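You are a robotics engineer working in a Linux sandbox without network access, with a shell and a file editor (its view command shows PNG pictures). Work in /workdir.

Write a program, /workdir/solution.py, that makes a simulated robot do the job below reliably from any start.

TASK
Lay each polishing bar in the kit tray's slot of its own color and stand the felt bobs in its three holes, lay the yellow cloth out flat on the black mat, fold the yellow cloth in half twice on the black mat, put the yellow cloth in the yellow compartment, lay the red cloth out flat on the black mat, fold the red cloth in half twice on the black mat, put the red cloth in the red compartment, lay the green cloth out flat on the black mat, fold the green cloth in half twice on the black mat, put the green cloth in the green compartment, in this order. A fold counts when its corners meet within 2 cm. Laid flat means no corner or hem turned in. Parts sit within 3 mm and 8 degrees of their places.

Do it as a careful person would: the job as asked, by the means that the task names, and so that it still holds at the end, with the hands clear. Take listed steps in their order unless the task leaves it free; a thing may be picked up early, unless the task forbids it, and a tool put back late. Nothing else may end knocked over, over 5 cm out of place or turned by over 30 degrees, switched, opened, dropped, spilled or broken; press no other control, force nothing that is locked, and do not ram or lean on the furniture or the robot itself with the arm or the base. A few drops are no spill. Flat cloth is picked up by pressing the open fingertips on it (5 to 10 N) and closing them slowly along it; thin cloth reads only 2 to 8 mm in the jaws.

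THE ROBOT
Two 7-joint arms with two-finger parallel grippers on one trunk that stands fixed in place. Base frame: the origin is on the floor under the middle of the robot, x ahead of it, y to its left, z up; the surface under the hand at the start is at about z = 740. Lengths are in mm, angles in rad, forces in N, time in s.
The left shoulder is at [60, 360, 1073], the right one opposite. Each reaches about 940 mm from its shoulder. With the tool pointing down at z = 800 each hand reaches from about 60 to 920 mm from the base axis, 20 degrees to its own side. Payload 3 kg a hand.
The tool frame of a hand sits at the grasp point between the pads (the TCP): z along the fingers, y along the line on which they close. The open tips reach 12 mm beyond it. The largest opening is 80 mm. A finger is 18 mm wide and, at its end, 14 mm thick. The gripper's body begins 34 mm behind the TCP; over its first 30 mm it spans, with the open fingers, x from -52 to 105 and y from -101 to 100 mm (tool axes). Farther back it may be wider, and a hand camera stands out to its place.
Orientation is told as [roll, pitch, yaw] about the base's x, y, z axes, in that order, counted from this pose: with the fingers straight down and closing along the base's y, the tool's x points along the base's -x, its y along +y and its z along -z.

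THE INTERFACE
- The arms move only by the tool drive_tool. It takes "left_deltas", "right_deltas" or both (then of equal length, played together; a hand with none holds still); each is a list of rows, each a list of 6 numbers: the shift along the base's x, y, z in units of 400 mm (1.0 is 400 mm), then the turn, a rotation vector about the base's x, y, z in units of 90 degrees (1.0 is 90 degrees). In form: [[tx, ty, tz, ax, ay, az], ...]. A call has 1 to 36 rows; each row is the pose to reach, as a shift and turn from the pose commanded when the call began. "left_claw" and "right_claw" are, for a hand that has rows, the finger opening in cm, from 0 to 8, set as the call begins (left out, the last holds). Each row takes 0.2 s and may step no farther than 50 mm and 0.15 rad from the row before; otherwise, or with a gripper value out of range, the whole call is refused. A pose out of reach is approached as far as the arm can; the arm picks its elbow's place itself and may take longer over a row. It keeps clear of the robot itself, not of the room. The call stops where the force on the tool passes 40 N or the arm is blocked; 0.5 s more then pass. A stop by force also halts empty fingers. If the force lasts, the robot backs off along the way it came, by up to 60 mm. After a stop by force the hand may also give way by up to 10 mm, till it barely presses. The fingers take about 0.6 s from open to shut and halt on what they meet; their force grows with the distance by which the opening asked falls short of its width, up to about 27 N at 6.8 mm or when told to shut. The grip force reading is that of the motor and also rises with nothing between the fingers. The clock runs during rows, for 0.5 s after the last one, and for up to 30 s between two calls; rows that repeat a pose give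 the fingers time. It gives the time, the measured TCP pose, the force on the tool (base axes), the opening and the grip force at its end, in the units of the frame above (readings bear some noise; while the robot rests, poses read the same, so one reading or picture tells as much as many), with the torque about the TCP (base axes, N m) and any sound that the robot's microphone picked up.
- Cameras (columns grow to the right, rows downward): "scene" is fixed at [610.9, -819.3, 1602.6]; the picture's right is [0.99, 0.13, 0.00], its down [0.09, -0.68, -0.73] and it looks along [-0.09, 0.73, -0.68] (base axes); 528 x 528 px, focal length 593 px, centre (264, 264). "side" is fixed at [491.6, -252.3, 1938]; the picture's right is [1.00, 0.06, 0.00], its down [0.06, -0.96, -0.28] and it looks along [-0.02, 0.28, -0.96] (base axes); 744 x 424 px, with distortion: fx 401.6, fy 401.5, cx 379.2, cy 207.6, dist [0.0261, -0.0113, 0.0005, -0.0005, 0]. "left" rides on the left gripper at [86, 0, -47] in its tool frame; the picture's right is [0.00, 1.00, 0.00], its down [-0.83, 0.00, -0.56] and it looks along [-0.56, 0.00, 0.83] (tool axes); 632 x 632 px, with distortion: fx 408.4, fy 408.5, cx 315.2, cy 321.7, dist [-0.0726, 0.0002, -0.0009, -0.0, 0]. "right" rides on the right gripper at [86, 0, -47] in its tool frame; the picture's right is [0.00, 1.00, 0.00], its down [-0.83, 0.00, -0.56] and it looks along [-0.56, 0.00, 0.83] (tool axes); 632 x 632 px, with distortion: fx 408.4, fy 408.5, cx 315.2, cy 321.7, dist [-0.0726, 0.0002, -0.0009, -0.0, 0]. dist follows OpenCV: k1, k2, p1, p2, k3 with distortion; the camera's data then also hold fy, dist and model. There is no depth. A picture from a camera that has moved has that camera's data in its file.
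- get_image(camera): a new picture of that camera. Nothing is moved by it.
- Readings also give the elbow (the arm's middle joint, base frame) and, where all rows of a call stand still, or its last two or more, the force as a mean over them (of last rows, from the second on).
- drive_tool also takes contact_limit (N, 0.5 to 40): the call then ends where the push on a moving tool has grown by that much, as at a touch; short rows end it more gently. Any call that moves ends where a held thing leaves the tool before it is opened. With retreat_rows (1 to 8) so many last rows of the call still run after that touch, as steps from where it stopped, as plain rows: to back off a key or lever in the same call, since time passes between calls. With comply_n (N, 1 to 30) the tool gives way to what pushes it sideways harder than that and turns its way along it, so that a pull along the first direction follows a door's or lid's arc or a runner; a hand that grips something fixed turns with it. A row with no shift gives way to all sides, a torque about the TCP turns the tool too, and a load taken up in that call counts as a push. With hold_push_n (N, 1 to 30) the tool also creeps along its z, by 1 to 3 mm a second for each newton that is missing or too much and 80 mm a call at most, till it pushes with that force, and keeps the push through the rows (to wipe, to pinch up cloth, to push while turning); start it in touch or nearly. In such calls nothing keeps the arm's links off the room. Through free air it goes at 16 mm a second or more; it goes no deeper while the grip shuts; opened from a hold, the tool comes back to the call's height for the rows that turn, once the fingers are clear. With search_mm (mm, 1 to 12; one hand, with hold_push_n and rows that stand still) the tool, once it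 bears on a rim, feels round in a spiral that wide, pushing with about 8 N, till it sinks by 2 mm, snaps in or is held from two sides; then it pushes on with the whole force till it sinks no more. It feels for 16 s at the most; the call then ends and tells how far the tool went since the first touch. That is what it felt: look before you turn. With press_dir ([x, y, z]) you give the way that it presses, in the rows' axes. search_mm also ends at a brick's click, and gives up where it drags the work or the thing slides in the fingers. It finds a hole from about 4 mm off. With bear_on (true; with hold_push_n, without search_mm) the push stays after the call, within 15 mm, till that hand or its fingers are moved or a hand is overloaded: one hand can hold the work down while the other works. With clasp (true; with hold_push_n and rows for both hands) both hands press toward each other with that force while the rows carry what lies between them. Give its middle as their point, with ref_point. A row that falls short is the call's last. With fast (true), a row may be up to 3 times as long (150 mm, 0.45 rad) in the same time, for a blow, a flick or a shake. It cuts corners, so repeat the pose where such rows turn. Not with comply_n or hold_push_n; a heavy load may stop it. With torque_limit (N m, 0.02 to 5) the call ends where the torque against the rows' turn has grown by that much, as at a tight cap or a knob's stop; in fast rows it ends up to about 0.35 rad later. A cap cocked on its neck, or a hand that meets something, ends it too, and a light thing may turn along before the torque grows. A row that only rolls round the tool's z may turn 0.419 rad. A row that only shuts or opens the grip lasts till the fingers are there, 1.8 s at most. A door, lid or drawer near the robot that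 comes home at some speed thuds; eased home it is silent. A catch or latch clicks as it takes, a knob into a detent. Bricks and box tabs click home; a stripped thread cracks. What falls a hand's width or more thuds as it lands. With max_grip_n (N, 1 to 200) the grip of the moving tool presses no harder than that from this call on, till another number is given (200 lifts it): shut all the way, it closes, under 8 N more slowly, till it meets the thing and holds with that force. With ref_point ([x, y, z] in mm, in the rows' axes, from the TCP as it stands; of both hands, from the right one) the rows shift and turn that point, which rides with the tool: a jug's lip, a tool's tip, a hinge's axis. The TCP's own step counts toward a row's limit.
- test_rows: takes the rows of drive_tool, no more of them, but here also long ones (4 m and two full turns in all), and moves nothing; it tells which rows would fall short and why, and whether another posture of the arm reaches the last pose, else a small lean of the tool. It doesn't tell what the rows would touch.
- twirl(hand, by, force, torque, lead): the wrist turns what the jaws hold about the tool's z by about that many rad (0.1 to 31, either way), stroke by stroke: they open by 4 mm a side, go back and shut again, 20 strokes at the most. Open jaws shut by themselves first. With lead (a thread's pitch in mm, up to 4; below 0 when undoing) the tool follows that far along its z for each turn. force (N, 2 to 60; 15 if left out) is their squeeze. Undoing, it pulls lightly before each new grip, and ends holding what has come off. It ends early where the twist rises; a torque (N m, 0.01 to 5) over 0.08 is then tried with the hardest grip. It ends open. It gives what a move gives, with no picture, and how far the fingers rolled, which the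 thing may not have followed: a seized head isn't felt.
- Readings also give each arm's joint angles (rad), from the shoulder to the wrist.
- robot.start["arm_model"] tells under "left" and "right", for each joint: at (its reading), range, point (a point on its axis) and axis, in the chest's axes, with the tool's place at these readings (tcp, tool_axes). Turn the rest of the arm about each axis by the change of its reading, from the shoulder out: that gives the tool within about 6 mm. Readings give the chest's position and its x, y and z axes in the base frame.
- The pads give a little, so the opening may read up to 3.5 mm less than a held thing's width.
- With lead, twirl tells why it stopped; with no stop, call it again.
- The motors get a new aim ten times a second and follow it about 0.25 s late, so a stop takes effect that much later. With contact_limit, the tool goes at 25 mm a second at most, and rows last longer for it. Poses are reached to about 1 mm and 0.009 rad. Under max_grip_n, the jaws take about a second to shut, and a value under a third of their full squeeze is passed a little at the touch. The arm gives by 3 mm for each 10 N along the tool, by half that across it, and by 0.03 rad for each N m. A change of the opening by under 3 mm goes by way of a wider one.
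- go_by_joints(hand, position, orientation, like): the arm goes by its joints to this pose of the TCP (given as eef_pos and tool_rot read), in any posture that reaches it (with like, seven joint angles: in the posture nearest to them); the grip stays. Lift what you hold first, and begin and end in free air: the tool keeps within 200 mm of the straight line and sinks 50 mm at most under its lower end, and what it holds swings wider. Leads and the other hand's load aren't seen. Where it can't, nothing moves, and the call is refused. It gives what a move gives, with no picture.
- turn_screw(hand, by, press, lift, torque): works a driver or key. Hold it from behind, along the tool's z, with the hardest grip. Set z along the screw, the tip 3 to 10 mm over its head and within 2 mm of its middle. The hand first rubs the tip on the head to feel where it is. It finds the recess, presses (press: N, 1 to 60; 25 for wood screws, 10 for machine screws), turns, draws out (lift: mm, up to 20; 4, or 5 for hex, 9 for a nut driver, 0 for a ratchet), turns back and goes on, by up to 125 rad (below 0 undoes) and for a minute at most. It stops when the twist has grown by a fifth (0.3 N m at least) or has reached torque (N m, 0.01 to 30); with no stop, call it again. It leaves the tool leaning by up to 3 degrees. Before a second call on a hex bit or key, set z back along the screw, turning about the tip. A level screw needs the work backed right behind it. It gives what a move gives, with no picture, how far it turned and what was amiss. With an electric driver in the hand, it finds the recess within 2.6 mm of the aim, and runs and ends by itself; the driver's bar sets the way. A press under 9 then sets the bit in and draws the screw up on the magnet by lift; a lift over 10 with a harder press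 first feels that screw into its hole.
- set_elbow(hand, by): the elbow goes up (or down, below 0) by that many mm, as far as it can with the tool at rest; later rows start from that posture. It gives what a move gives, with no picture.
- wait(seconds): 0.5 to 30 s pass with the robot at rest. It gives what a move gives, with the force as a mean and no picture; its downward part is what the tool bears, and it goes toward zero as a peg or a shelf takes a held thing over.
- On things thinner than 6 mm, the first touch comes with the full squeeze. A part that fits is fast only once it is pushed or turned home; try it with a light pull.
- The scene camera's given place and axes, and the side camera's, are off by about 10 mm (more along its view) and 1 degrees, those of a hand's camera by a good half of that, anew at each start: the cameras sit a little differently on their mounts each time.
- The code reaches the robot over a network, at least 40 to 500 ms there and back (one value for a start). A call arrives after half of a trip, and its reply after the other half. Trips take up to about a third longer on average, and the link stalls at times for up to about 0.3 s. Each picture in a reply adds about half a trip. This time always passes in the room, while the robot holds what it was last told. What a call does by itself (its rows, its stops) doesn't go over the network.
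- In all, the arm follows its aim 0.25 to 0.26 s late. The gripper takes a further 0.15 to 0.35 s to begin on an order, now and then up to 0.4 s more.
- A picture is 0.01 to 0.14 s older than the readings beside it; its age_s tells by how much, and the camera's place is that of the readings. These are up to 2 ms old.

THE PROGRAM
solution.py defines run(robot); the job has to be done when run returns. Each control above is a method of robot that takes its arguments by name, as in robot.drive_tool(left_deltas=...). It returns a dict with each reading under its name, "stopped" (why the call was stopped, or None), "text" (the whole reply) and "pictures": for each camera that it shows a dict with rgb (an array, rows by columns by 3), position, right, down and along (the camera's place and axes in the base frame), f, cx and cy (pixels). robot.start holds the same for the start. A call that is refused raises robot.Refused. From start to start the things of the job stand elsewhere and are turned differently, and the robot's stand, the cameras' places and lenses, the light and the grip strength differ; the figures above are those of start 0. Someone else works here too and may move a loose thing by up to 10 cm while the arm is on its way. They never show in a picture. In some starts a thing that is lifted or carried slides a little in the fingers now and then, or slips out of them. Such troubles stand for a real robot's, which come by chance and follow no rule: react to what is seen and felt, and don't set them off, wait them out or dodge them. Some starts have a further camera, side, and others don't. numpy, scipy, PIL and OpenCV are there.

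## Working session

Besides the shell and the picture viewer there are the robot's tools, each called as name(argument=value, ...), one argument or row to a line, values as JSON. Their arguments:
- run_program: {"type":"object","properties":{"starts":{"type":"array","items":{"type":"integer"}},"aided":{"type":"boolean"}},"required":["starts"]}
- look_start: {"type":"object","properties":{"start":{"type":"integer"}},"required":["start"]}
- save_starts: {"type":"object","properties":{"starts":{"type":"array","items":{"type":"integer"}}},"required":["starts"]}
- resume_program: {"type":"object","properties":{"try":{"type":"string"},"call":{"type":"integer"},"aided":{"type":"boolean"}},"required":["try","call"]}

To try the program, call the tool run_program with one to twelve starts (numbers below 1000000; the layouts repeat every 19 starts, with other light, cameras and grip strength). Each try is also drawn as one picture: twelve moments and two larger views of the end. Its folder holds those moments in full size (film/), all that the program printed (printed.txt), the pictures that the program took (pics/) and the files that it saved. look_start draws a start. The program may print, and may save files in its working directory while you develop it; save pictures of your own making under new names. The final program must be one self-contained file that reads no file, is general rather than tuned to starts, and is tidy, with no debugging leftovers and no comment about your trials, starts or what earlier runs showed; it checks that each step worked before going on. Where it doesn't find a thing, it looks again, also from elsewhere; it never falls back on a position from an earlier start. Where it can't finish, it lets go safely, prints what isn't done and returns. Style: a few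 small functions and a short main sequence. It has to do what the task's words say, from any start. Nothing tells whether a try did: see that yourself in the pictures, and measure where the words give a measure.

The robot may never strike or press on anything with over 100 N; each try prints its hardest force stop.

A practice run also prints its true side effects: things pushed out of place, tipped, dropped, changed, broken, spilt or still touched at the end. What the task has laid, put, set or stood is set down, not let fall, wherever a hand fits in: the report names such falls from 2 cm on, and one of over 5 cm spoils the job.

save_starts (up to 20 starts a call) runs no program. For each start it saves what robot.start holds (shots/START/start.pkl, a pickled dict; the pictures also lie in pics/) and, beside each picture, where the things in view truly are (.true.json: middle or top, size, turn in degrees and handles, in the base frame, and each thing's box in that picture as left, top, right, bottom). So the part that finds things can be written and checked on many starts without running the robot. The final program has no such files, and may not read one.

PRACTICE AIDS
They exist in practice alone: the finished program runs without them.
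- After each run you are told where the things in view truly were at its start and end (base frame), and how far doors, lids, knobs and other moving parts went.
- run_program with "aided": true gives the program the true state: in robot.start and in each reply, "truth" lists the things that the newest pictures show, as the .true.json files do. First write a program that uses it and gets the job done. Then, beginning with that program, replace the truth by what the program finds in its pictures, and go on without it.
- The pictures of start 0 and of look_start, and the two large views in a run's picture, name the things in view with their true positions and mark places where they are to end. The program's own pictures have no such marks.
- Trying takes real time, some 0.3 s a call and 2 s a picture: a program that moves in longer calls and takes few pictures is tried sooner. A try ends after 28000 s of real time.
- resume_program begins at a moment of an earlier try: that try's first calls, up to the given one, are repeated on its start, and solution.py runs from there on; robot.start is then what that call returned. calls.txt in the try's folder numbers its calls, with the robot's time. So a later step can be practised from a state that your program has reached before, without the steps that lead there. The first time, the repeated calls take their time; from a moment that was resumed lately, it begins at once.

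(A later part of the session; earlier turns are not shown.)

```bash
cd /workdir && grep -v "^t[0-9]*.*\(travel\|survey\|park\)\|  pic" runs/024_start34/log.txt | sed -n '/DONE white/,$p' | cut -c1-190 | head -120
```

```text
DONE white True
  FILLED 0
  FILLED 1
  FILLED 2
  SEEN a felt bob 16.50 [711.7,-90.1,798.2] [711.7,-90.5,798.2] [711.7,-89.7,798.2] 0.00
  SEEN a felt bob 16.50 [687.5,-166.1,798.2] [687.3,-166.5,798.2] [687.7,-165.7,798.2] 0.18
  SEEN a felt bob 16.50 [699.5,-128.1,798.2] [699.3,-128.5,798.2] [699.7,-127.7,798.2] 0.18
t221 stand_bob/take_standing/grasp/feel_down n8 r[686.8,-165.0,785.3] F[0,-1,0] w26.2 g0 
t222 stand_bob/take_standing/grasp n1 r[687.0,-165.1,785.3] F[0,0,0] w17.2 g37 
t224 stand_bob/seat_part/lift n3 r[687.6,-165.1,846.0] F[1,-1,1] w0.1 g29 
t224 stand_bob/seat_part n11 r[687.6,-164.8,846.1] F[0,0,0] w0.1 g28 stopped in row 2 (right hand): the held thing left the tool; the commanded pose is now the measured 
TROUBLE stand_bob 0 stopped in row 2 (right hand): the held thing left the tool; the commanded pose is now the measured one
t226 recover/free_hands/lift n1 l[427.9,432.7,1075.2] F[1,0,1] w36.3 g0 r[687.5,-164.6,861.0] F[0,1,0] w0.1 g29 
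t227 recover/free_hands n1 l[427.9,432.7,1075.2] F[0,1,0] w50.1 g0 
t229 recover/free_hands n1 r[687.4,-164.7,861.0] F[0,0,0] w49.6 g0 
  FILLED 0
  FILLED 1
  FILLED 2
  SEEN a felt bob 16.50 [711.3,-90.1,798.2] [711.7,-90.5,798.2] [710.9,-89.7,798.2] 0.35
  SEEN a felt bob 16.50 [698.5,-127.5,798.2] [698.9,-127.7,798.2] [698.1,-127.3,798.2] 0.36
t245 stand_bob/take_standing/grasp/feel_down n8 r[698.2,-126.7,784.0] F[1,0,0] w25.3 g0 
t246 stand_bob/take_standing/grasp n1 r[698.4,-126.8,784.0] F[0,-1,0] w17.1 g37 
t248 stand_bob/seat_part/lift n3 r[697.6,-127.4,843.8] F[-1,0,0] w17.1 g38 
t250 stand_bob/seat_part n11 r[536.2,-70.1,854.1] F[0,0,0] w17.0 g37 
t252 stand_bob/seat_part n3 r[607.0,-125.3,853.8] F[1,0,0] w17.0 g37 
t253 stand_bob/seat_part/lower_into n2 r[606.4,-116.7,835.0] F[0,0,0] w17.0 g37 
t255 stand_bob/seat_part/lower_into/feel_down n7 r[605.3,-116.7,811.9] F[0,0,0] w17.0 g37 stopped in row 6 (right hand): the force on the tool changed by as much as was asked; the commanded 
t256 stand_bob/seat_part/lower_into n4 r[606.3,-124.9,815.6] F[1,0,0] w17.0 g38 
t258 stand_bob/seat_part/lower_into/feel_down n6 r[606.5,-124.4,810.0] F[0,0,0] w17.0 g37 stopped in row 3 (right hand): the force on the tool changed by as much as was asked; the commanded 
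  sunk -0.10 1.90
t277 stand_bob/seat_part/lower_into n2 r[606.3,-124.4,791.5] F[0,-2,8] w17.0 g37 T[8,3]  the right tool went since the first touch: [0.1, 0.3, -0.1]
  DEPTH 4 -0.10 [-0.3,-0.5,20.4]
t278 stand_bob/seat_part/release n1 r[606.2,-124.4,791.5] F[0,0,0] w26.1 g0 
t280 stand_bob/seat_part/release/lift n4 r[606.1,-125.1,857.6] F[0,0,0] w26.1 g0 
  FILLED 0 [-1.0,0.5,0.0]
DONE 0 True
  FILLED 0 [-0.7,1.1,0.0]
  FILLED 1 [-2.1,-50.9,0.0]
  FILLED 2
  SEEN a felt bob 16.50 [710.5,-89.3,798.2] [710.9,-89.7,798.2] [710.1,-88.9,798.2] 0.35
  SEEN a felt bob 21 [727.3,-225.9,756.2] [726.3,-225.9,756.2] [728.3,-225.9,756.2] 0.93
t295 stand_bob/fetch_fallen/grasp/feel_down n8 r[727.4,-224.9,757.8] F[0,0,0] w27.9 g0 stopped in row 8 (right hand): the force on the tool changed by as much as was asked; the commanded 
t296 stand_bob/fetch_fallen/grasp n1 r[727.6,-225.0,758.9] F[0,-1,0] w16.7 g37 
  FALLEN 0 0 16.70
t304 stand_bob/fetch_fallen/set_down/feel_down n7 r[430.3,180.4,760.8] F[0,0,0] w16.7 g37 stopped in row 6 (right hand): the force on the tool changed by as much as was asked; the commanded 
t305 stand_bob/fetch_fallen/set_down/release n1 r[430.4,180.3,760.8] F[0,-1,0] w27.9 g0 
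t306 stand_bob/fetch_fallen/set_down/release/lift n4 r[430.5,179.8,829.8] F[-1,0,0] w27.9 g0 
TROUBLE stand_bob 1 the fingers missed the bob on the mat
t313 recover/free_hands/lift n1 l[429.6,147.7,953.0] F[0,0,0] w80.2 g0 r[428.3,-429.3,1076.8] F[1,0,1] w27.9 g0 
t314 recover/free_hands n1 l[429.5,147.7,953.4] F[0,-1,0] w50.2 g0 
t318 recover/free_hands n1 r[428.2,-429.3,1076.7] F[0,-1,0] w49.8 g0 
  FILLED 0 [-1.1,0.6,0.0]
  FILLED 1 [-2.2,-51.4,0.0]
  FILLED 2
  SEEN a felt bob 16.50 [710.7,-89.6,798.2] [710.5,-89.7,798.2] [710.9,-89.5,798.2] 0.14
t332 stand_bob/take_standing/grasp/feel_down n8 r[711.8,-89.0,783.3] F[-1,0,0] w25.8 g0 
t333 stand_bob/take_standing/grasp n1 r[711.8,-89.1,783.4] F[0,0,0] w17.0 g37 
t334 stand_bob/seat_part/lift n3 r[710.9,-89.8,842.9] F[0,0,-1] w17.0 g37 
t337 stand_bob/seat_part n11 r[537.2,-71.1,853.2] F[1,0,0] w17.0 g37 
t339 stand_bob/seat_part n3 r[608.2,-72.5,854.0] F[0,-1,0] w17.0 g37 
t340 stand_bob/seat_part/lower_into n2 r[608.4,-66.1,834.3] F[0,-1,0] w17.0 g37 
t342 stand_bob/seat_part/lower_into/feel_down n7 r[608.9,-65.5,811.4] F[0,0,1] w17.5 g37 stopped in row 6 (right hand): the force on the tool changed by as much as was asked; the commanded 
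t343 stand_bob/seat_part/lower_into n4 r[609.8,-73.5,815.0] F[0,0,0] w17.5 g37 
t344 stand_bob/seat_part/lower_into/feel_down n6 r[609.3,-73.3,811.1] F[0,0,0] w17.5 g37 stopped in row 3 (right hand): the force on the tool changed by as much as was asked; the commanded 
  sunk 0.00 0.30
t348 stand_bob/seat_part/lower_into n2 r[608.6,-73.6,791.5] F[0,0,0] w17.5 g37 T[-1,0] stopped in row 2 (right hand): it sank and bears again, or is held from two sides; the commanded pos th
  DEPTH 4 0.00 [-0.1,0.3,19.9]
t349 stand_bob/seat_part/release n1 r[608.6,-73.5,791.5] F[0,0,0] w26.2 g0 
t351 stand_bob/seat_part/release/lift n4 r[608.0,-73.6,860.1] F[-1,0,0] w26.2 g0 
  FILLED 1 [-2.2,-51.1,0.0] [-0.7,-0.1,0.0]
DONE 1 True
  FILLED 0 [-0.7,0.8,0.0] [1.0,51.9,0.0]
  FILLED 1 [-2.2,-51.1,0.0] [-0.7,-0.4,0.0]
  FILLED 2 [-1.8,-52.1,0.0]
TROUBLE stand_bob 2 a felt bob is not in sight
t413 recover/free_hands/lift n1 l[431.5,430.9,1075.1] F[-1,0,0] w50.2 g0 r[539.1,-395.7,1173.7] F[0,0,0] w26.2 g0 
t414 recover/free_hands n1 l[431.4,430.9,1074.9] F[1,0,0] w50.2 g0 
t416 recover/free_hands n1 r[539.1,-395.6,1173.8] F[0,1,0] w50.1 g0 
  FILLED 0 [-0.1,1.1,0.0] [1.1,52.1,0.0]
  FILLED 1 [-1.6,-50.8,0.0] [-0.1,0.2,0.0]
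  FILLED 2 [-1.9,-52.0,0.0]
  SEEN a felt bob 21 [430.1,180.5,756.2] [430.5,180.3,756.2] [429.7,180.7,756.2] 0.41
t477 stand_bob/fetch_fallen/grasp/feel_down n8 r[431.4,180.9,760.8] F[1,0,0] w28.2 g0 stopped in row 7 (right hand): the force on the tool changed by as much as was asked; the commanded 
t478 stand_bob/fetch_fallen/grasp n1 r[431.5,181.1,761.8] F[0,0,0] w16.9 g37 
  FALLEN 0 0 16.90
t481 stand_bob/fetch_fallen/set_down/feel_down n7 r[428.9,179.9,761.3] F[1,0,1] w16.9 g37 stopped in row 6 (right hand): the force on the tool changed by as much as was asked; the commanded 
t482 stand_bob/fetch_fallen/set_down/release n1 r[428.8,179.8,761.2] F[0,-1,0] w27.8 g0 
t483 stand_bob/fetch_fallen/set_down/release/lift n4 r[429.4,180.5,831.9] F[0,0,0] w27.8 g0 
TROUBLE stand_bob 2 the fingers missed the bob on the mat
t491 recover/free_hands/lift n1 l[430.3,147.1,952.7] F[0,0,0] w79.8 g0 r[430.3,-430.7,1075.4] F[0,0,0] w27.8 g0 
t492 recover/free_hands n1 l[430.2,146.8,953.2] F[-1,0,0] w50.2 g0 
t495 recover/free_hands n1 r[430.2,-430.4,1075.2] F[0,2,1] w49.9 g0 
  FILLED 0 [-0.7,1.1,0.0] [1.1,52.1,0.0]
  FILLED 1 [-1.9,-51.1,0.0] [-0.3,-0.2,0.0]
  FILLED 2 [-1.9,-52.3,0.0]
  SEEN a felt bob 21 [428.1,180.3,756.2] [428.1,180.3,756.2] [428.1,180.3,756.2] 0.00
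t550 stand_bob/fetch_fallen/grasp/feel_down n7 r[428.7,179.1,760.7] F[-1,0,0] w27.7 g0 stopped in row 6 (right hand): the force on the tool changed by as much as was asked; the commanded 
t551 stand_bob/fetch_fallen/grasp n1 r[428.4,179.2,761.5] F[0,0,0] w16.7 g37 
  FALLEN 0 0 16.70
t554 stand_bob/fetch_fallen/set_down/feel_down n7 r[429.7,179.9,761.5] F[0,0,0] w16.7 g37 stopped in row 6 (right hand): the force on the tool changed by as much as was asked; the commanded 
t556 stand_bob/fetch_fallen/set_down/release n1 r[429.7,179.9,761.5] F[0,1,0] w27.7 g0 
t557 stand_bob/fetch_fallen/set_down/release/lift n4 r[429.0,179.5,829.5] F[0,0,-1] w27.7 g0 
TROUBLE stand_bob 2 the fingers missed the bob on the mat
t564 recover/free_hands/lift n1 l[430.4,144.4,953.4] F[1,0,0] w79.8 g0 r[429.7,-429.4,1075.2] F[0,0,0] w27.7 g0 
t565 recover/free_hands n1 l[430.1,144.6,953.7] F[-1,0,0] w49.9 g0 
t568 recover/free_hands n1 r[429.9,-429.5,1075.7] F[1,0,0] w49.7 g0 
  FILLED 0 [-1.1,0.6,0.0] [0.5,51.5,0.0]
  FILLED 1 [-2.2,-51.4,0.0] [-0.9,-0.6,0.0]
  FILLED 2 [-1.9,-52.3,0.0]
TROUBLE stand_bob 2 a felt bob is not in sight
t630 recover/free_hands/lift n1 l[429.6,433.0,1074.8] F[-1,0,0] w49.9 g0 r[539.3,-393.9,1174.6] F[0,0,0] w49.7 g0 
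t631 recover/free_hands n1 l[429.4,433.1,1074.6] F[-1,0,-1] w49.9 g0 
t633 recover/free_hands n1 r[539.2,-393.9,1174.6] F[0,0,-1] w49.7 g0 
DONE 2 False
CAP
```

```bash
cd /workdir; cat build.sh; wc -l src/*.py; cat src/a_core.py
```

```text
#!/bin/bash
# build.sh EXPERIMENT.py -> solution.py with dev helpers;  build.sh -> final
cd /workdir
if [ -z "$1" ]; then cat src/[a-z]_*.py > solution.py; else cat src/[a-y]_*.py dev.py "$1" > solution.py; fi
python3 -m py_compile solution.py && wc -l solution.py
  286 src/a_core.py
   93 src/b_mat.py
  299 src/c_parts.py
  401 src/d_spread.py
  129 src/e_fold.py
   43 src/f_steps.py
   23 src/z_main.py
 1274 total
"""Pack a polishing kit: bars into slots, bobs into holes, three cloths spread, folded and put away."""
from collections import namedtuple
from itertools import combinations, product

import cv2
import numpy as np
from scipy.ndimage import gaussian_filter1d, map_coordinates
from scipy.optimize import least_squares
from scipy.signal import find_peaks
from scipy.spatial.distance import cdist
from scipy.spatial.transform import Rotation
from scipy.stats import siegelslopes

PI = np.pi
HANDS = ("left", "right")
SIDE = {"left": 1, "right": -1}
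OTHER = {"left": "right", "right": "left"}
UP = np.array([0.0, 0.0, 1.0])
TIP = 12.0  # the fingertips reach this far beyond the TCP
COLOURS = {  # ranges of hue and saturation
    "white": (-120, 240, 0.0, 0.24), "blue": (200, 235, 0.3, 1.0), "brown": (11, 26, 0.35, 1.0),
    "yellow": (38.5, 66, 0.58, 1.0), "red": (-25, 10.5, 0.35, 1.0), "green": (100, 160, 0.22, 1.0),
}


class Trouble(Exception):
    """A step did not work."""


# ---------------------------------------------------------------- geometry

def vec(*values):
    return np.array(values, float)


def at(point, z):
    return vec(point[0], point[1], z)


def norm(v):
    return float(np.linalg.norm(v))


def unit(v):
    return v / max(norm(v), 1e-9)


def heading(angle):
    return vec(np.cos(angle), np.sin(angle), 0)


def bearing(v):
    return float(np.arctan2(v[1], v[0]))


def wrap(angle, period=2 * PI, about=0.0):
    return (angle - about + period / 2) % period - period / 2 + about


def spin(rotvec):
    return Rotation.from_rotvec(rotvec).as_matrix()


def tool(yaw=0.0, pitch=0.0, roll=0.0):
    """Tool axes as columns; with no angles the fingers point down and close along y."""
    return Rotation.from_euler("xyz", [roll, pitch, yaw]).as_matrix() @ np.diag([-1.0, 1.0, -1.0])


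def outward(hand, turn=0.0, pitch=0.0):
    """Tool axes with the camera on the hand's own side; pitch -pi/2 points it at the other hand."""
    return tool(-SIDE[hand] * PI / 2 + turn, pitch)


# ---------------------------------------------------------------- pictures

class Picture:
    """A hand camera's picture with its corrected pose and neutral colours."""

    def __init__(self, data, place, mount, gains):
        self.rgb = data["rgb"].astype(np.float32) * gains.astype(np.float32)
        self.lens = np.array([[data["f"], 0, data["cx"]], [0, data.get("fy", data["f"]), data["cy"]], [0, 0, 1.0]])
        self.dist = np.array(data.get("dist", np.zeros(5)), float)
        axes = np.column_stack([data["right"], data["down"], data["along"]])
        self.given = place, Rotation.from_matrix(axes).as_matrix()
        self.remount(mount)

    def remount(self, mount):
        self.eye = self.given[0] + self.given[1] @ mount[:3]
        self.axes = self.given[1] @ spin(mount[3:])

    def project(self, points):
        local = (np.asarray(points, float) - self.eye) @ self.axes
        depth = np.maximum(local[..., 2], 1e-3)
        x, y = np.clip(local[..., 0] / depth, -1.5, 1.5), np.clip(local[..., 1] / depth, -1.5, 1.5)
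        k1, k2, p1, p2, k3 = self.dist
        r2 = x * x + y * y
        radial = 1 + r2 * (k1 + r2 * (k2 + r2 * k3))
        u = x * radial + 2 * p1 * x * y + p2 * (r2 + 2 * x * x)
        v = y * radial + 2 * p2 * x * y + p1 * (r2 + 2 * y * y)
        return np.stack([u, v], -1) * np.diag(self.lens)[:2] + self.lens[:2, 2]

    def rays(self, pixels):
        flat = cv2.undistortPoints(np.asarray(pixels, float).reshape(-1, 1, 2), self.lens, self.dist)[:, 0]
        rays = np.column_stack([flat, np.ones(len(flat))]) @ self.axes.T
        return rays / np.linalg.norm(rays, axis=1, keepdims=True)

    def on_plane(self, pixels, z):
        rays = self.rays(pixels)
        return self.eye + rays * ((z - self.eye[2]) / rays[:, 2])[:, None]

    def sees(self, points, margin=2):
        pixels = self.project(points)
        return np.all((pixels > margin) & (pixels < vec(*self.rgb.shape[1::-1]) - 1 - margin), axis=-1)

    def sample(self, points):
        """Colours at a grid of points; black where the picture does not reach."""
        pixels = self.project(points).astype(np.float32)
        return cv2.remap(self.rgb, pixels[..., 0], pixels[..., 1], cv2.INTER_LINEAR)


class Plan:
    """A picture redrawn as seen from above, for things at the height of middle; rows run along x."""

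    def __init__(self, picture, middle, reach, cell=1.0):
        self.corner, self.cell = middle - vec(reach, reach, 0), cell
        steps = np.arange(0, 2 * reach, cell)
        self.points = self.corner + np.stack(np.meshgrid(steps, steps, [0.0], indexing="ij"), -1)[:, :, 0]
        self.rgb = picture.sample(self.points)
        self.seen = picture.sees(self.points)

    def place(self, pixels):
        """Base coordinates of (column, row) pixels."""
        pixels = np.asarray(pixels, float)
        return self.corner + self.cell * np.stack([pixels[..., 1], pixels[..., 0], 0 * pixels[..., 0]], -1)


def coloured(rgb, colour):
    """Brightness where the picture has this colour, zero elsewhere."""
    hue, saturation, value = cv2.split(cv2.cvtColor(cv2.GaussianBlur(rgb, (0, 0), 0.8), cv2.COLOR_RGB2HSV))
    hue = wrap(hue, 360, 60)
    first, last, palest, deepest = COLOURS[colour]
    return value * ((first <= hue) & (hue <= last) & (palest <= saturation) & (saturation <= deepest) & (value > 14))


def patches(mask, least=20):
    """The connected parts of a mask, largest first."""
    count, labels, stats, _ = cv2.connectedComponentsWithStats(mask.astype(np.uint8))
    order = sorted(range(1, count), key=lambda i: -stats[i, cv2.CC_STAT_AREA])
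    return [labels == i for i in order if stats[i, cv2.CC_STAT_AREA] >= least]


def outline(mask):
    contours, _ = cv2.findContours(mask.astype(np.uint8), cv2.RETR_EXTERNAL, cv2.CHAIN_APPROX_NONE)
    return max(contours, key=len)[:, 0].astype(float)


def grown(mask, size):
    return cv2.dilate(mask.astype(np.uint8), cv2.getStructuringElement(cv2.MORPH_ELLIPSE, (size | 1, size | 1))) > 0


def opened(mask, size):
    return grown(~grown(~mask, size), size)


def box_round(points):
    """Middle, length, width and bearing of the smallest rectangle round points on a level."""
    (x, y), (a, b), degrees = cv2.minAreaRect(points[:, :2].astype(np.float32))
    return vec(x, y, points[0, 2]), max(a, b), min(a, b), wrap(np.radians(degrees + (a < b) * 90), PI)


def faces(plan, colour, length, width, slack):
    """Middle and bearing of each evenly lit face of this colour and size, brightest first."""
    light, found = coloured(plan.rgb, colour), []
    peaks = cv2.GaussianBlur(light, (0, 0), 2.5 / plan.cell)
    for _ in range(25):
        spot = np.unravel_index(peaks.argmax(), peaks.shape)
        if peaks[spot] < 45:
            break
        for share in (0.88, 0.8):
            labels = cv2.connectedComponents(opened(light > share * peaks[spot], 5).astype(np.uint8))[1]
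            face = (labels == labels[spot]) & (labels > 0)
            if face.any():
                middle, long, short, yaw = box_round(plan.place(outline(face)))
                full = face.sum() * plan.cell ** 2 > 0.7 * long * short
                if full and max(abs(long - length), abs(short - width)) < slack:
                    found.append((middle, yaw))
                    break
        face[spot] = True
        peaks[grown(face, int(12 / plan.cell))] = 0
    return found


def meeting(eyes, rays):
    """The point nearest to all the rays, and its greatest distance from one of them."""
    across = [np.eye(3) - np.outer(ray, ray) for ray in rays]
    point = np.linalg.lstsq(sum(across), sum(a @ eye for a, eye in zip(across, eyes)), rcond=None)[0]
    return point, max(norm(a @ (point - eye)) for a, eye in zip(across, eyes))


# ---------------------------------------------------------------- the robot

class Rig:
    """The robot, driven by poses in the base frame, with calibrated hand cameras."""

    def __init__(self, robot):
        self.robot, self.state = robot, robot.start
        self.mount = {hand: np.zeros(6) for hand in HANDS}
        self.gains = {hand: np.ones(3) for hand in HANDS}
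        self.camera, self.tray = {}, None
        for hand in HANDS:
            data, axes = robot.start["pictures"][hand], self.axes(hand)
            self.camera[hand] = (data["position"] - self.tcp(hand)) @ axes, data["along"] @ axes

    def tcp(self, hand):
        return vec(*self.state[hand + "_eef_pos"])

    def axes(self, hand):
        return tool(*self.state[hand + "_tool_rot"][::-1])

    def width(self, hand):
        return self.state[hand + "_width"]

    def look(self, hand):
        place = self.tcp(hand) + self.axes(hand) @ self.camera[hand][0]
        return Picture(self.robot.get_image(camera=hand)["pictures"][hand], place, self.mount[hand], self.gains[hand])

    def viewpoint(self, hand, target, distance, axes):
        """The tool pose from which the hand's camera looks at target."""
        place, along = self.camera[hand]
        return target - axes @ (place + distance * along), axes

    def drive(self, rows, jaws=None, **options):
        """One call with rows of (shift in mm, turn in rad); tells why it was stopped, if it was."""
        for hand, steps in rows.items():
            options[hand + "_deltas"] = (np.array(steps, float) / np.repeat([400, PI / 2], 3)).tolist()
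            if jaws is not None:
                options[hand + "_claw"] = jaws / 10
        try:
            self.state = self.robot.drive_tool(**options)
        except self.robot.Refused as refusal:
            raise Trouble(f"a move was refused: {refusal}") from refusal
        return self.state["stopped"]

    def stay(self, hands, rows=1, **options):
        return self.drive({hand: np.zeros((rows, 6)) for hand in hands}, **options)

    def follow(self, ways, step=45.0, ease=False, rest=0, **options):
        """Take each hand through its (point, axes) stations in step with the other; axes may be None."""
        paths = self.interpolate(ways, step, ease, rest)
        bases = {hand: (self.tcp(hand), self.axes(hand)) for hand in ways}
        for first in range(0, max(map(len, paths.values())), 36):
            parts = {hand: path[first:first + 36] for hand, path in paths.items()}
            rows = {hand: [[*(point - bases[hand][0]), *Rotation.from_matrix(axes @ bases[hand][1].T).as_rotvec()]
                           for point, axes in part] for hand, part in parts.items()}
            if self.drive(rows, **options):
                break
            bases = {hand: part[-1] for hand, part in parts.items()}
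        return self.state["stopped"]

    def interpolate(self, ways, step, ease, rest):
        count, legs = max(map(len, ways.values())), {}
        for hand, way in ways.items():
            point, axes, legs[hand] = self.tcp(hand), self.axes(hand), []
            for goal, goal_axes in list(way) + [way[-1]] * (count - len(way)):
                goal_axes = axes if goal_axes is None else goal_axes
                legs[hand].append((point, axes, goal - point, Rotation.from_matrix(goal_axes @ axes.T).as_rotvec()))
                point, axes = goal, goal_axes
        cost = np.max([[max(norm(leg[2]) / step, norm(leg[3]) / 0.14, 1e-6) for leg in legs[hand]] for hand in ways], 0)
        ticks = np.arange(int(np.ceil(cost.sum())) + 4 * ease)
        speed = np.minimum(np.minimum(ticks + 1, len(ticks) - ticks), 5 if ease else 1)
        progress = np.interp(np.cumsum(speed) / speed.sum() * cost.sum(), np.r_[0, np.cumsum(cost)], range(count + 1))
        paths = {hand: [] for hand in ways}
        for part in np.r_[progress, [count] * rest]:
            index = min(int(part), count - 1)
            for hand in ways:
                point, axes, shift, turn = legs[hand][index]
                paths[hand].append((point + (part - index) * shift, spin((part - index) * turn) @ axes))
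        return paths

    def move(self, ways, **options):
        """Like follow, for free air: being stopped is trouble."""
        if self.follow(ways, **options):
            raise Trouble(self.state["stopped"])

    def go(self, hand, point, axes=None, **options):
        self.move({hand: [(point, axes)]}, **options)
```

```bash
cd /workdir; cat src/b_mat.py src/c_parts.py
```

```text
# ---------------------------------------------------------------- the mat and the cameras

MAT, MAT_THICK = 300.0, 3.0
EDGE_BLUR = 0.8  # a dark thing looks smaller than it is, and so this much farther away
CALIBRATION_VIEWS = ((0.0, 0.3, 400), (1.3, -0.05, 400), (2.3, 0.25, 370), (3.2, 0.6, 340))  # yaw, pitch, distance


def rest_pose(hand):
    return vec(430, SIDE[hand] * 430, 1060), outward(hand)


def rough_mat(picture, z):
    """Middle and bearing of the dark square of the mat's size, or None."""
    plan = Plan(picture, at(picture.eye + picture.axes[:, 2] * (picture.eye[2] - z), z), 450, 2.0)
    grey = cv2.GaussianBlur(plan.rgb.max(axis=2), (0, 0), 1)
    for level in np.percentile(grey[plan.seen], [20, 30, 40, 15, 50, 10]):
        for part in patches(opened(plan.seen & (grey < 1.25 * level), 11), 0.75 * (MAT / 2) ** 2):
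            middle, length, width, yaw = box_round(plan.place(outline(part)))
            if max(abs(length - MAT), abs(width - MAT)) < 20:
                return middle, wrap(yaw, PI / 2)
    return None


def mat_edge(picture, middle, bearing_out):
    """Two pixels on the side of the mat that faces that way, or None."""
    out, along = heading(bearing_out), heading(bearing_out + PI / 2)
    across, places = np.arange(-40, 40, 0.25), np.linspace(-0.42, 0.42, 41) * MAT
    points = middle + np.outer(places, along)[:, None] + np.outer(across + MAT / 2, out)
    grey = np.mean([picture.sample(points + along * shift).mean(axis=2) for shift in (-2, 0, 2)], axis=0)
    light = gaussian_filter1d(grey, 4, axis=1) > 1.25 * np.median(grey[:, :40], axis=1, keepdims=True)
    slope, columns = gaussian_filter1d(grey, 3, axis=1, order=1) ** 3, np.arange(len(across))
    best = (slope * (np.abs(columns - light.argmax(axis=1)[:, None]) < 10)).argmax(axis=1)
    weight = np.maximum(slope, 1e-9) * (np.abs(columns - best[:, None]) <= 6)
    edge = weight @ across / weight.sum(axis=1)
    rise, offset = siegelslopes(edge, places)
    good = light.any(axis=1) & (np.abs(edge - offset - rise * places) < 0.4)
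    if good.sum() < 18:
        return None
    ends = places[good][[0, -1]]
    line = np.polyval(np.polyfit(places[good], edge[good], 1), ends)
    return picture.project(middle + np.outer(ends, along) + np.outer(line + MAT / 2, out))


def fit_mounts(pictures, middle, yaw):
    """Each camera's offset on its mount and the mat's pose that agree with all pictures."""
    spread, shake = np.repeat([5, 0.01], 3), 0.001
    views = [(index, picture) for index, hand in enumerate(HANDS) for picture in pictures[hand]]
    edges = [[mat_edge(picture, middle, yaw + side * PI / 2) for side in range(4)] for _, picture in views]

    def misfit(x):
        mounts, shakes, errors = x[4:16].reshape(2, 6) * spread, x[16:].reshape(-1, 3) * shake, []
        for (index, picture), own, sides in zip(views, shakes, edges):
            picture.remount(mounts[index] + np.r_[0, 0, 0, own])
            for side, pixels in enumerate(sides):
                out = heading(x[3] / 100 + side * PI / 2)
                foot_shows = (picture.eye - middle) @ out > MAT / 2
                if pixels is not None:
                    errors.extend((picture.on_plane(pixels, x[2] - MAT_THICK * foot_shows) - x[:3]) @ out - MAT / 2)
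        return np.r_[errors, 0.15 * x[4:]]

    first = np.r_[middle, yaw * 100, np.zeros(12 + 3 * len(views))]
    fit = least_squares(misfit, least_squares(misfit, first).x, loss="soft_l1", f_scale=0.4)
    errors = np.abs(fit.fun[:4 - len(first)])
    if len(errors) < 6 * len(views) or np.median(errors) > 0.4:
        raise Trouble("the cameras do not agree on the mat")
    return dict(zip(HANDS, fit.x[4:16].reshape(2, 6) * spread)), fit.x[:3], fit.x[3] / 100


def find_mat(rig):
    for y in (180, 330, 30):
        rig.go("left", *rig.viewpoint("left", vec(480, y, 743), 480, tool(0, 0.45)), jaws=80, rest=1)
        found = rough_mat(rig.look("left"), 743)
        if found:
            return found
    raise Trouble("the mat is not in sight")


def calibrate(rig):
    """Find the mat, and from several views of it where the cameras sit and how they tint."""
    rig.move({hand: [(at(rig.tcp(hand), 1060), None), rest_pose(hand)] for hand in HANDS}, jaws=80)
    middle, yaw = find_mat(rig)
    pictures = {hand: [] for hand in HANDS}
    for hand in HANDS:
        for turn, pitch, distance in CALIBRATION_VIEWS:
            rig.go(hand, *rig.viewpoint(hand, middle, distance, tool(-SIDE[hand] * turn, pitch)), rest=2)
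            pictures[hand].append(rig.look(hand))
        rig.go(hand, *rest_pose(hand))
        tint = np.median([np.median(Plan(p, middle, 100, 4.0).rgb, axis=(0, 1)) for p in pictures[hand]], axis=0)
        rig.gains[hand] = tint.mean() / tint
    rig.mount, middle, _ = fit_mounts(pictures, middle, yaw)
    return middle + EDGE_BLUR * UP


# ---------------------------------------------------------------- getting about

REST_JOINTS = vec(-0.1, -0.5, 0, 2.6, 0, 1.1, -1.7)
SURVEY = ((0, 0, 380, 0), (-110, 0, 380, 2.9), (0, 0, 480, 0), (-60, 170, 450, 0), (-60, -170, 450, 0),
          (-200, 0, 450, 0), (-200, 250, 450, 0), (-100, -400, 450, 0))  # dx, dy, distance, yaw


def overreach(hand, point):
    """How far beyond the easy reach of an upright tool a point on the table lies."""
    return np.linalg.norm(point[..., :2] - vec(60, SIDE[hand] * 360), axis=-1) - 780


def park(rig, hand):
    """Send a hand to its rest and untwist its arm."""
    point, axes = rest_pose(hand)
    if norm(rig.tcp(hand) - point) > 10:
        rig.move({hand: [(at(rig.tcp(hand), max(rig.tcp(hand)[2], 900)), None), (point, axes)]})
    if np.abs(rig.state[hand + "_joint angles"] - REST_JOINTS).max() > 0.7:
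        try:
            rig.state = rig.robot.go_by_joints(hand=hand, position=point.tolist(),
                                               orientation=[0, 0, -SIDE[hand] * PI / 2], like=REST_JOINTS.tolist())
        except rig.robot.Refused:
            print(f"the {hand} arm stays as it is bent")


def travel(rig, hand, point, axes, clear=890, **options):
    """Go there by way of a height that clears everything on the table, turning the way that the wrist can."""
    here, way = rig.tcp(hand), []
    if norm((point - here)[:2]) > 30:
        way = [(at(end, clear), turned) for end, turned in ((here, None), (point, axes)) if end[2] < clear]
    if np.ptp([wrap(bearing(-a[:, 0]), about=-SIDE[hand] * PI / 2) for a in (rig.axes(hand), axes)]) > 2.8:
        way.insert(int(here[2] < clear), (at((here + point) / 2, max(clear, (here[2] + point[2]) / 2)), outward(hand)))
    rig.move({hand: way + [(point, axes)]}, **options)


def lift(rig, hands, height):
    """Raise the hands, also where leaving the surface jolts them."""
    goals = {hand: [(rig.tcp(hand) + height * UP, None)] for hand in hands}
    for _ in range(3):
        if not rig.follow(goals, step=20):
            return


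def feel_down(rig, hand, point, axes, force=3):
    """Lower the hand toward point until it touches something; gives the height reached."""
    rig.follow({hand: [(point, axes)]}, contact_limit=force, step=5)
    return rig.tcp(hand)[2]


def survey(rig, hand, near, find, what):
    """Look for something from one place after another; find takes the picture and the point looked at."""
    park(rig, OTHER[hand])
    for dx, dy, distance, yaw in SURVEY:
        target = near + vec(dx, dy, 0)
        axes = tool(-SIDE[hand] * yaw, np.interp(target[0], [520, 720], [0.45, 0.1]))
        travel(rig, hand, *rig.viewpoint(hand, target, distance, axes), rest=1)
        found = find(rig.look(hand), target)
        if found:
            return found
    raise Trouble(f"{what} is not in sight")


# ---------------------------------------------------------------- bars and bobs

# face: length, width and slack of the top as seen; levels: its likely heights; grip: the TCP's depth below it
Kind = namedtuple("Kind", "hand face levels width height grip sink")
BAR = Kind("left", (89, 27, 5), (24, 52), 28.0, 24.0, -1.5, 11.0)
BOB = Kind("right", (16.5, 16, 3.2), (58, 82), 18.0, 52.0, 14.0, 20.0)
FALLEN_BOB = BOB._replace(face=(21, 13.5, 5), levels=(16, 44))
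BAR_COLOURS = ("blue", "brown", "white")
TRAY_HEIGHT, TRAY_FLOOR = 34.0, 6.0
SLOT_PITCH, MARK_TO_SLOT, CELL = 52.0, 63.0, 166.0
CELLS = {"yellow": (-1, 0), "red": (-1, -1), "green": (0, -1)}  # counted from the cell with the slots


class Tray:
    """The kit tray, known from the coloured mark before each slot in a picture."""

    def __init__(self, picture, marks):
        self.picture, self.marks = picture, marks
        self.yaw = wrap(box_round(np.array(list(marks.values())))[3] + PI / 2, PI)
        ahead, across, row = heading(self.yaw), heading(self.yaw + PI / 2), np.mean(list(marks.values()), axis=0)
        self.insert = row + MARK_TO_SLOT * ahead
        self.seats = {colour: self.insert + across * SLOT_PITCH * round((mark - row) @ across / SLOT_PITCH)
                      for colour, mark in marks.items()}
        self.seats.update({hole: self.insert + MARK_TO_SLOT * ahead + across * SLOT_PITCH * (hole - 1) for hole in range(3)})
        self.floors = {colour: self.insert + CELL * (i * ahead + j * across) + (TRAY_FLOOR - TRAY_HEIGHT) * UP
                       for colour, (i, j) in CELLS.items()}

    def offset(self, point):
        return (point - self.insert) @ spin(UP * self.yaw)

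    def covers(self, point):
        return max(abs(self.offset(point)[:2] + CELL / 2)) < CELL + 5

    def filled(self, kind, seat):
        """Whether the picture shows a part's top where that of a seated one belongs."""
        top = self.seats[seat] + (kind.height - kind.sink) * UP
        found = faces(Plan(self.picture, top, 70, 0.6), seat if kind is BAR else "white", *kind.face)
        log('  FILLED', seat, *[middle - top for middle, _ in found])
        return any(norm(middle - top) < 2.9 for middle, _ in found)


def see_tray(picture, near):
    plan = Plan(picture, near, 200, 0.6)
    for marks in product(*([middle for middle, _ in faces(plan, colour, 25, 21, 3.5)] for colour in BAR_COLOURS)):
        gaps = sorted(norm(a - b) for a, b in combinations(marks, 2))
        if np.allclose(gaps, vec(1, 1, 2) * SLOT_PITCH, atol=2.5):
            return Tray(picture, dict(zip(BAR_COLOURS, marks)))
    return None


def find_tray(rig, hand, mat):
    rig.tray = survey(rig, hand, mat + vec(110, -250, TRAY_HEIGHT - MAT_THICK), see_tray, "the tray")
    return rig.tray


def locate(rig, kinds, colour, near, wanted, what):
    """Kind, top and bearing of the wanted parts, placed in space by two pictures; near is a point on the table."""
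    hand = kinds[0].hand

    def find(first, target):
        rig.go(hand, rig.tcp(hand) - vec(0, SIDE[hand] * 130, 0), rest=1)
        second, found = rig.look(hand), []
        for kind, level in ((kind, level) for kind in kinds for level in kind.levels):
            tops = (faces(Plan(p, at(target, near[2] + level), 250, 0.8), colour, *kind.face) for p in (first, second))
            for (a, yaw), (b, other_yaw) in product(*tops):
                top, miss = meeting([first.eye, second.eye], [unit(a - first.eye), unit(b - second.eye)])
                if abs(top[2] - a[2]) < 7 and level == kind.levels[0]:
                    top = (a + b) / 2
                if miss < 2.5 and abs(top[2] - a[2]) < 16 and wanted(kind, top):
                    log('  SEEN', what, kind.face[0], top, a, b, miss)
                    found.append((kind, top, (yaw + wrap(other_yaw, PI, yaw)) / 2))
        return found

    return survey(rig, hand, near + vec(0, SIDE[hand] * 65, kinds[0].levels[0]), find, what)


def grasp(rig, hand, point, yaw, opening, shortfall=5):
    """Lower the open fingers to point and shut them if they get there, leaning no more than the reach asks for."""
    axes = tool(yaw, -np.clip(overreach(hand, point) / 170, 0, 0.4) * np.sign(np.cos(yaw)))
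    travel(rig, hand, point + 36 * UP, axes, point[2] + 80, jaws=opening, rest=2)
    reached = feel_down(rig, hand, point, axes, 5) < point[2] + shortfall
    if reached:
        rig.go(hand, rig.tcp(hand) + UP * bool(rig.state["stopped"]), jaws=0)
    if not reached or rig.width(hand) < 3:
        release(rig, hand, opening)
    return reached and rig.width(hand) < opening - 2


def release(rig, hand, opening):
    rig.stay([hand], jaws=opening)
    lift(rig, [hand], 70)


def set_down(rig, hand, point, axes, opening):
    """Carry what the hand holds to where the TCP is about at point, and let go when it touches."""
    travel(rig, hand, point + 24 * UP, axes, step=35, rest=2)
    feel_down(rig, hand, point - 10 * UP, axes, 4)
    release(rig, hand, opening)


def lower_into(rig, kind, place, axes):
    """Lower the held part, whose foot is about at the rim when the TCP is at place, and feel it in to its full depth."""
    hand, beside = kind.hand, place + 140 / kind.width * axes[:, 1]
    for spiral in (4, 7, 12):
        rig.move({hand: [(at(rig.tcp(hand), max(rig.tcp(hand)[2], place[2] + 22)), None), (beside + 22 * UP, axes)]},
                 step=25, rest=1)
        rim = feel_down(rig, hand, beside - 12 * UP, axes, 2.5)
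        if rig.width(hand) < kind.width - 6:
            raise Trouble("the part slipped out of the fingers")
        rig.move({hand: [(at(beside, rim + 4), axes), (at(place, rim + 4), axes)]}, step=5, rest=1)
        peek(rig, 'HELD')
        if feel_down(rig, hand, at(place, rim - kind.sink - 6), axes) > rim - kind.sink + 2:
            log('  sunk', rim - place[2], rim - rig.tcp(hand)[2])
            rig.stay([hand], 2, hold_push_n=10, search_mm=spiral, press_dir=[0, 0, -1])
        log('  DEPTH', spiral, rim - place[2], at(place, rim) - rig.tcp(hand))
        if rig.tcp(hand)[2] < rim - kind.sink + 2:
            return
    raise Trouble("the part does not go in")


def seat_part(rig, mat, tray, kind, top, yaw, seat):
    """Take the held part, whose top and bearing are these, to its seat; one that does not go in is set on the mat."""
    hand, first_axes = kind.hand, rig.axes(kind.hand)
    grip = (rig.tcp(hand) - top) @ spin(UP * yaw) + kind.height * UP
    try:
        lift(rig, [hand], kind.sink + 40)
        over = tray.insert + vec(-8, 0, grip[2] + 42)
        rig.go(hand, over, spin(UP * (tray.yaw - yaw)) @ first_axes, step=35, ease=True, rest=1)
        tray = see_tray(rig.look(hand), tray.insert) or find_tray(rig, hand, mat)
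        place, axes = tray.seats[seat] + spin(UP * tray.yaw) @ grip, spin(UP * (tray.yaw - yaw)) @ first_axes
        rig.go(hand, place + 42 * UP, axes, step=35)
        lower_into(rig, kind, place, axes)
    except Trouble:
        if rig.width(hand) > kind.width - 6:
            set_down(rig, hand, mat + vec(80, 0, grip[2]), spin(-UP * yaw) @ first_axes, kind.width + 9)
        raise
    release(rig, hand, kind.width + 8)
    peek(rig, 'RESULT')
    if not find_tray(rig, hand, mat).filled(kind, seat):
        raise Trouble("the part is not in its place")


def roll_over(rig, mat, yaw):
    """Set the bar, held on its side, on the mat and roll it onto its broad face with a fingertip."""
    top = mat + vec(80, 0, BAR.width)
    set_down(rig, "left", top + 3 * UP, tool(), BAR.width + 9)
    rig.go("left", top + vec(0, 10, TIP + 6), tool(), jaws=0, rest=1)
    rig.stay(["left"], 3, hold_push_n=4)
    rig.follow({"left": [(rig.tcp("left") + vec(0, 30, 0), None)]}, step=3, hold_push_n=4)
    lift(rig, ["left"], 60)


def lay_bar(rig, mat, colour):
    tray = find_tray(rig, "left", mat)

    def no_slot_floor(_, top):
        return top[2] > tray.insert[2] or max(abs(tray.offset(top)[:2])) > CELL / 2

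    _, top, yaw = locate(rig, [BAR], colour, mat + vec(220, -90, -MAT_THICK), no_slot_floor, f"the {colour} bar")[0]
    if not grasp(rig, "left", top - BAR.grip * UP, wrap(yaw, PI), BAR.width + 9):
        raise Trouble("the fingers missed the bar")
    if rig.width("left") < BAR.width - 3:
        roll_over(rig, mat, yaw)
        raise Trouble("the bar lay on its side")
    seat_part(rig, mat, tray, BAR, top, wrap(yaw, PI), colour)


def take_standing(rig, mat, top, others):
    """Grip a standing bob with the fingers clear of its neighbours and the hand clear of the wall; gives the yaw."""
    def room(yaw):
        fingers = [top + side * 20 * heading(yaw + PI / 2) for side in (1, -1)]
        return min([28] + [norm(finger - other) for finger in fingers for other in others]) - abs(yaw)

    yaws = [yaw for yaw in (0.35, -0.35, 0.7, -0.7) if top[0] + 52 * np.cos(yaw) + 101 * abs(np.sin(yaw)) < mat[0] + 410]
    yaw = max([0.0] + yaws, key=room)
    if not grasp(rig, "right", top - BOB.grip * UP, yaw, BOB.width + 8):
        raise Trouble("the fingers missed the bob")
    return yaw


def fetch_fallen(rig, mat, top, yaw):
    """Lay a fallen bob on the mat, held across its head, across its shank or end to end, wherever the fingers fit."""
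    for along, turn, opening in ((0, 0, 28), (25, 0, 20), (-25, 0, 20), (14, PI / 2, 66), (-14, PI / 2, 66)):
        if grasp(rig, "right", top + along * heading(yaw) - 9 * UP, wrap(yaw + turn, PI, 0.45), opening, 14):
            log('  FALLEN', along, turn, rig.width('right'))
            return set_down(rig, "right", mat + TIP * UP, tool(turn), opening)
    raise Trouble("the fingers missed the fallen bob")


def set_upright(rig, mat):
    """Take the bob that lies on the mat by its shank and pass it to the right hand upright; gives its top."""
    park(rig, "right")
    travel(rig, "left", *rig.viewpoint("left", mat, 280, outward("left", 0, 0.55)), jaws=80, rest=1)
    plan = Plan(rig.look("left"), mat + BOB.width / 2 * UP, 125, 0.5)
    grey = cv2.GaussianBlur(plan.rgb.mean(axis=2), (0, 0), 1.5)
    for part in patches(grey > 1.6 * np.median(grey), 1200):
        middle, length, _, yaw = box_round(plan.place(outline(part)))
        head = heading(yaw) * np.sign((plan.place(np.argwhere(part).mean(axis=0)[::-1]) - middle) @ heading(yaw))
        log('  LYING', middle, length, yaw, head)
        if abs(length - BOB.height) < 8 and grasp(rig, "left", middle - 18 * head, wrap(bearing(head), about=-1.1), 24, 9):
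            break
    else:
        raise Trouble("the fingers missed the bob on the mat")
    top = (middle + (length / 2 - 1) * head - rig.tcp("left")) @ rig.axes("left")
    lift(rig, ["left"], 120)
    rig.move({"left": [(mat + 170 * UP, outward("left")), (mat + 200 * UP, outward("left", 0, -PI / 2))]}, rest=2)
    top = rig.tcp("left") + rig.axes("left") @ (top * vec(1, 0, 1))
    rig.move({"right": [(top + vec(0, -120, 90), outward("right")), (top + 40 * UP, None)]}, jaws=36, rest=2)
    peek(rig, 'PASS')
    feel_down(rig, "right", top - BOB.grip * UP, None, 5)
    rig.stay(["right"], jaws=0)
    rig.stay(["left"], jaws=30)
    rig.go("left", rig.tcp("left") + vec(0, 120, 0))
    park(rig, "left")
    return top


def stand_bob(rig, mat, hole):
    tray, table = find_tray(rig, "right", mat), mat[2] - MAT_THICK
    placed = [tray.seats[other] for other in range(3) if tray.filled(BOB, other)]
    if any(seat is tray.seats[hole] for seat in placed):
        return

    def loose(kind, top):
        upright = top[2] > table + (76 if tray.covers(top) else 48)
        return upright == (kind is BOB) and all(norm((top - p)[:2]) > 13 for p in placed + [tray.marks["white"]])

    bobs = locate(rig, [BOB, FALLEN_BOB], "white", at(mat + vec(270, -240, 0), table), loose, "a felt bob")
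    kind, top, yaw = min(bobs, key=lambda bob: (bob[0] is BOB, bob[1][0]))
    if kind is BOB:
        yaw = take_standing(rig, mat, top, [other for _, other, _ in bobs if other is not top])
    else:
        fetch_fallen(rig, mat, top, yaw)
        top, yaw = set_upright(rig, mat), PI / 2
    seat_part(rig, mat, tray, BOB, top, yaw, hole)
```

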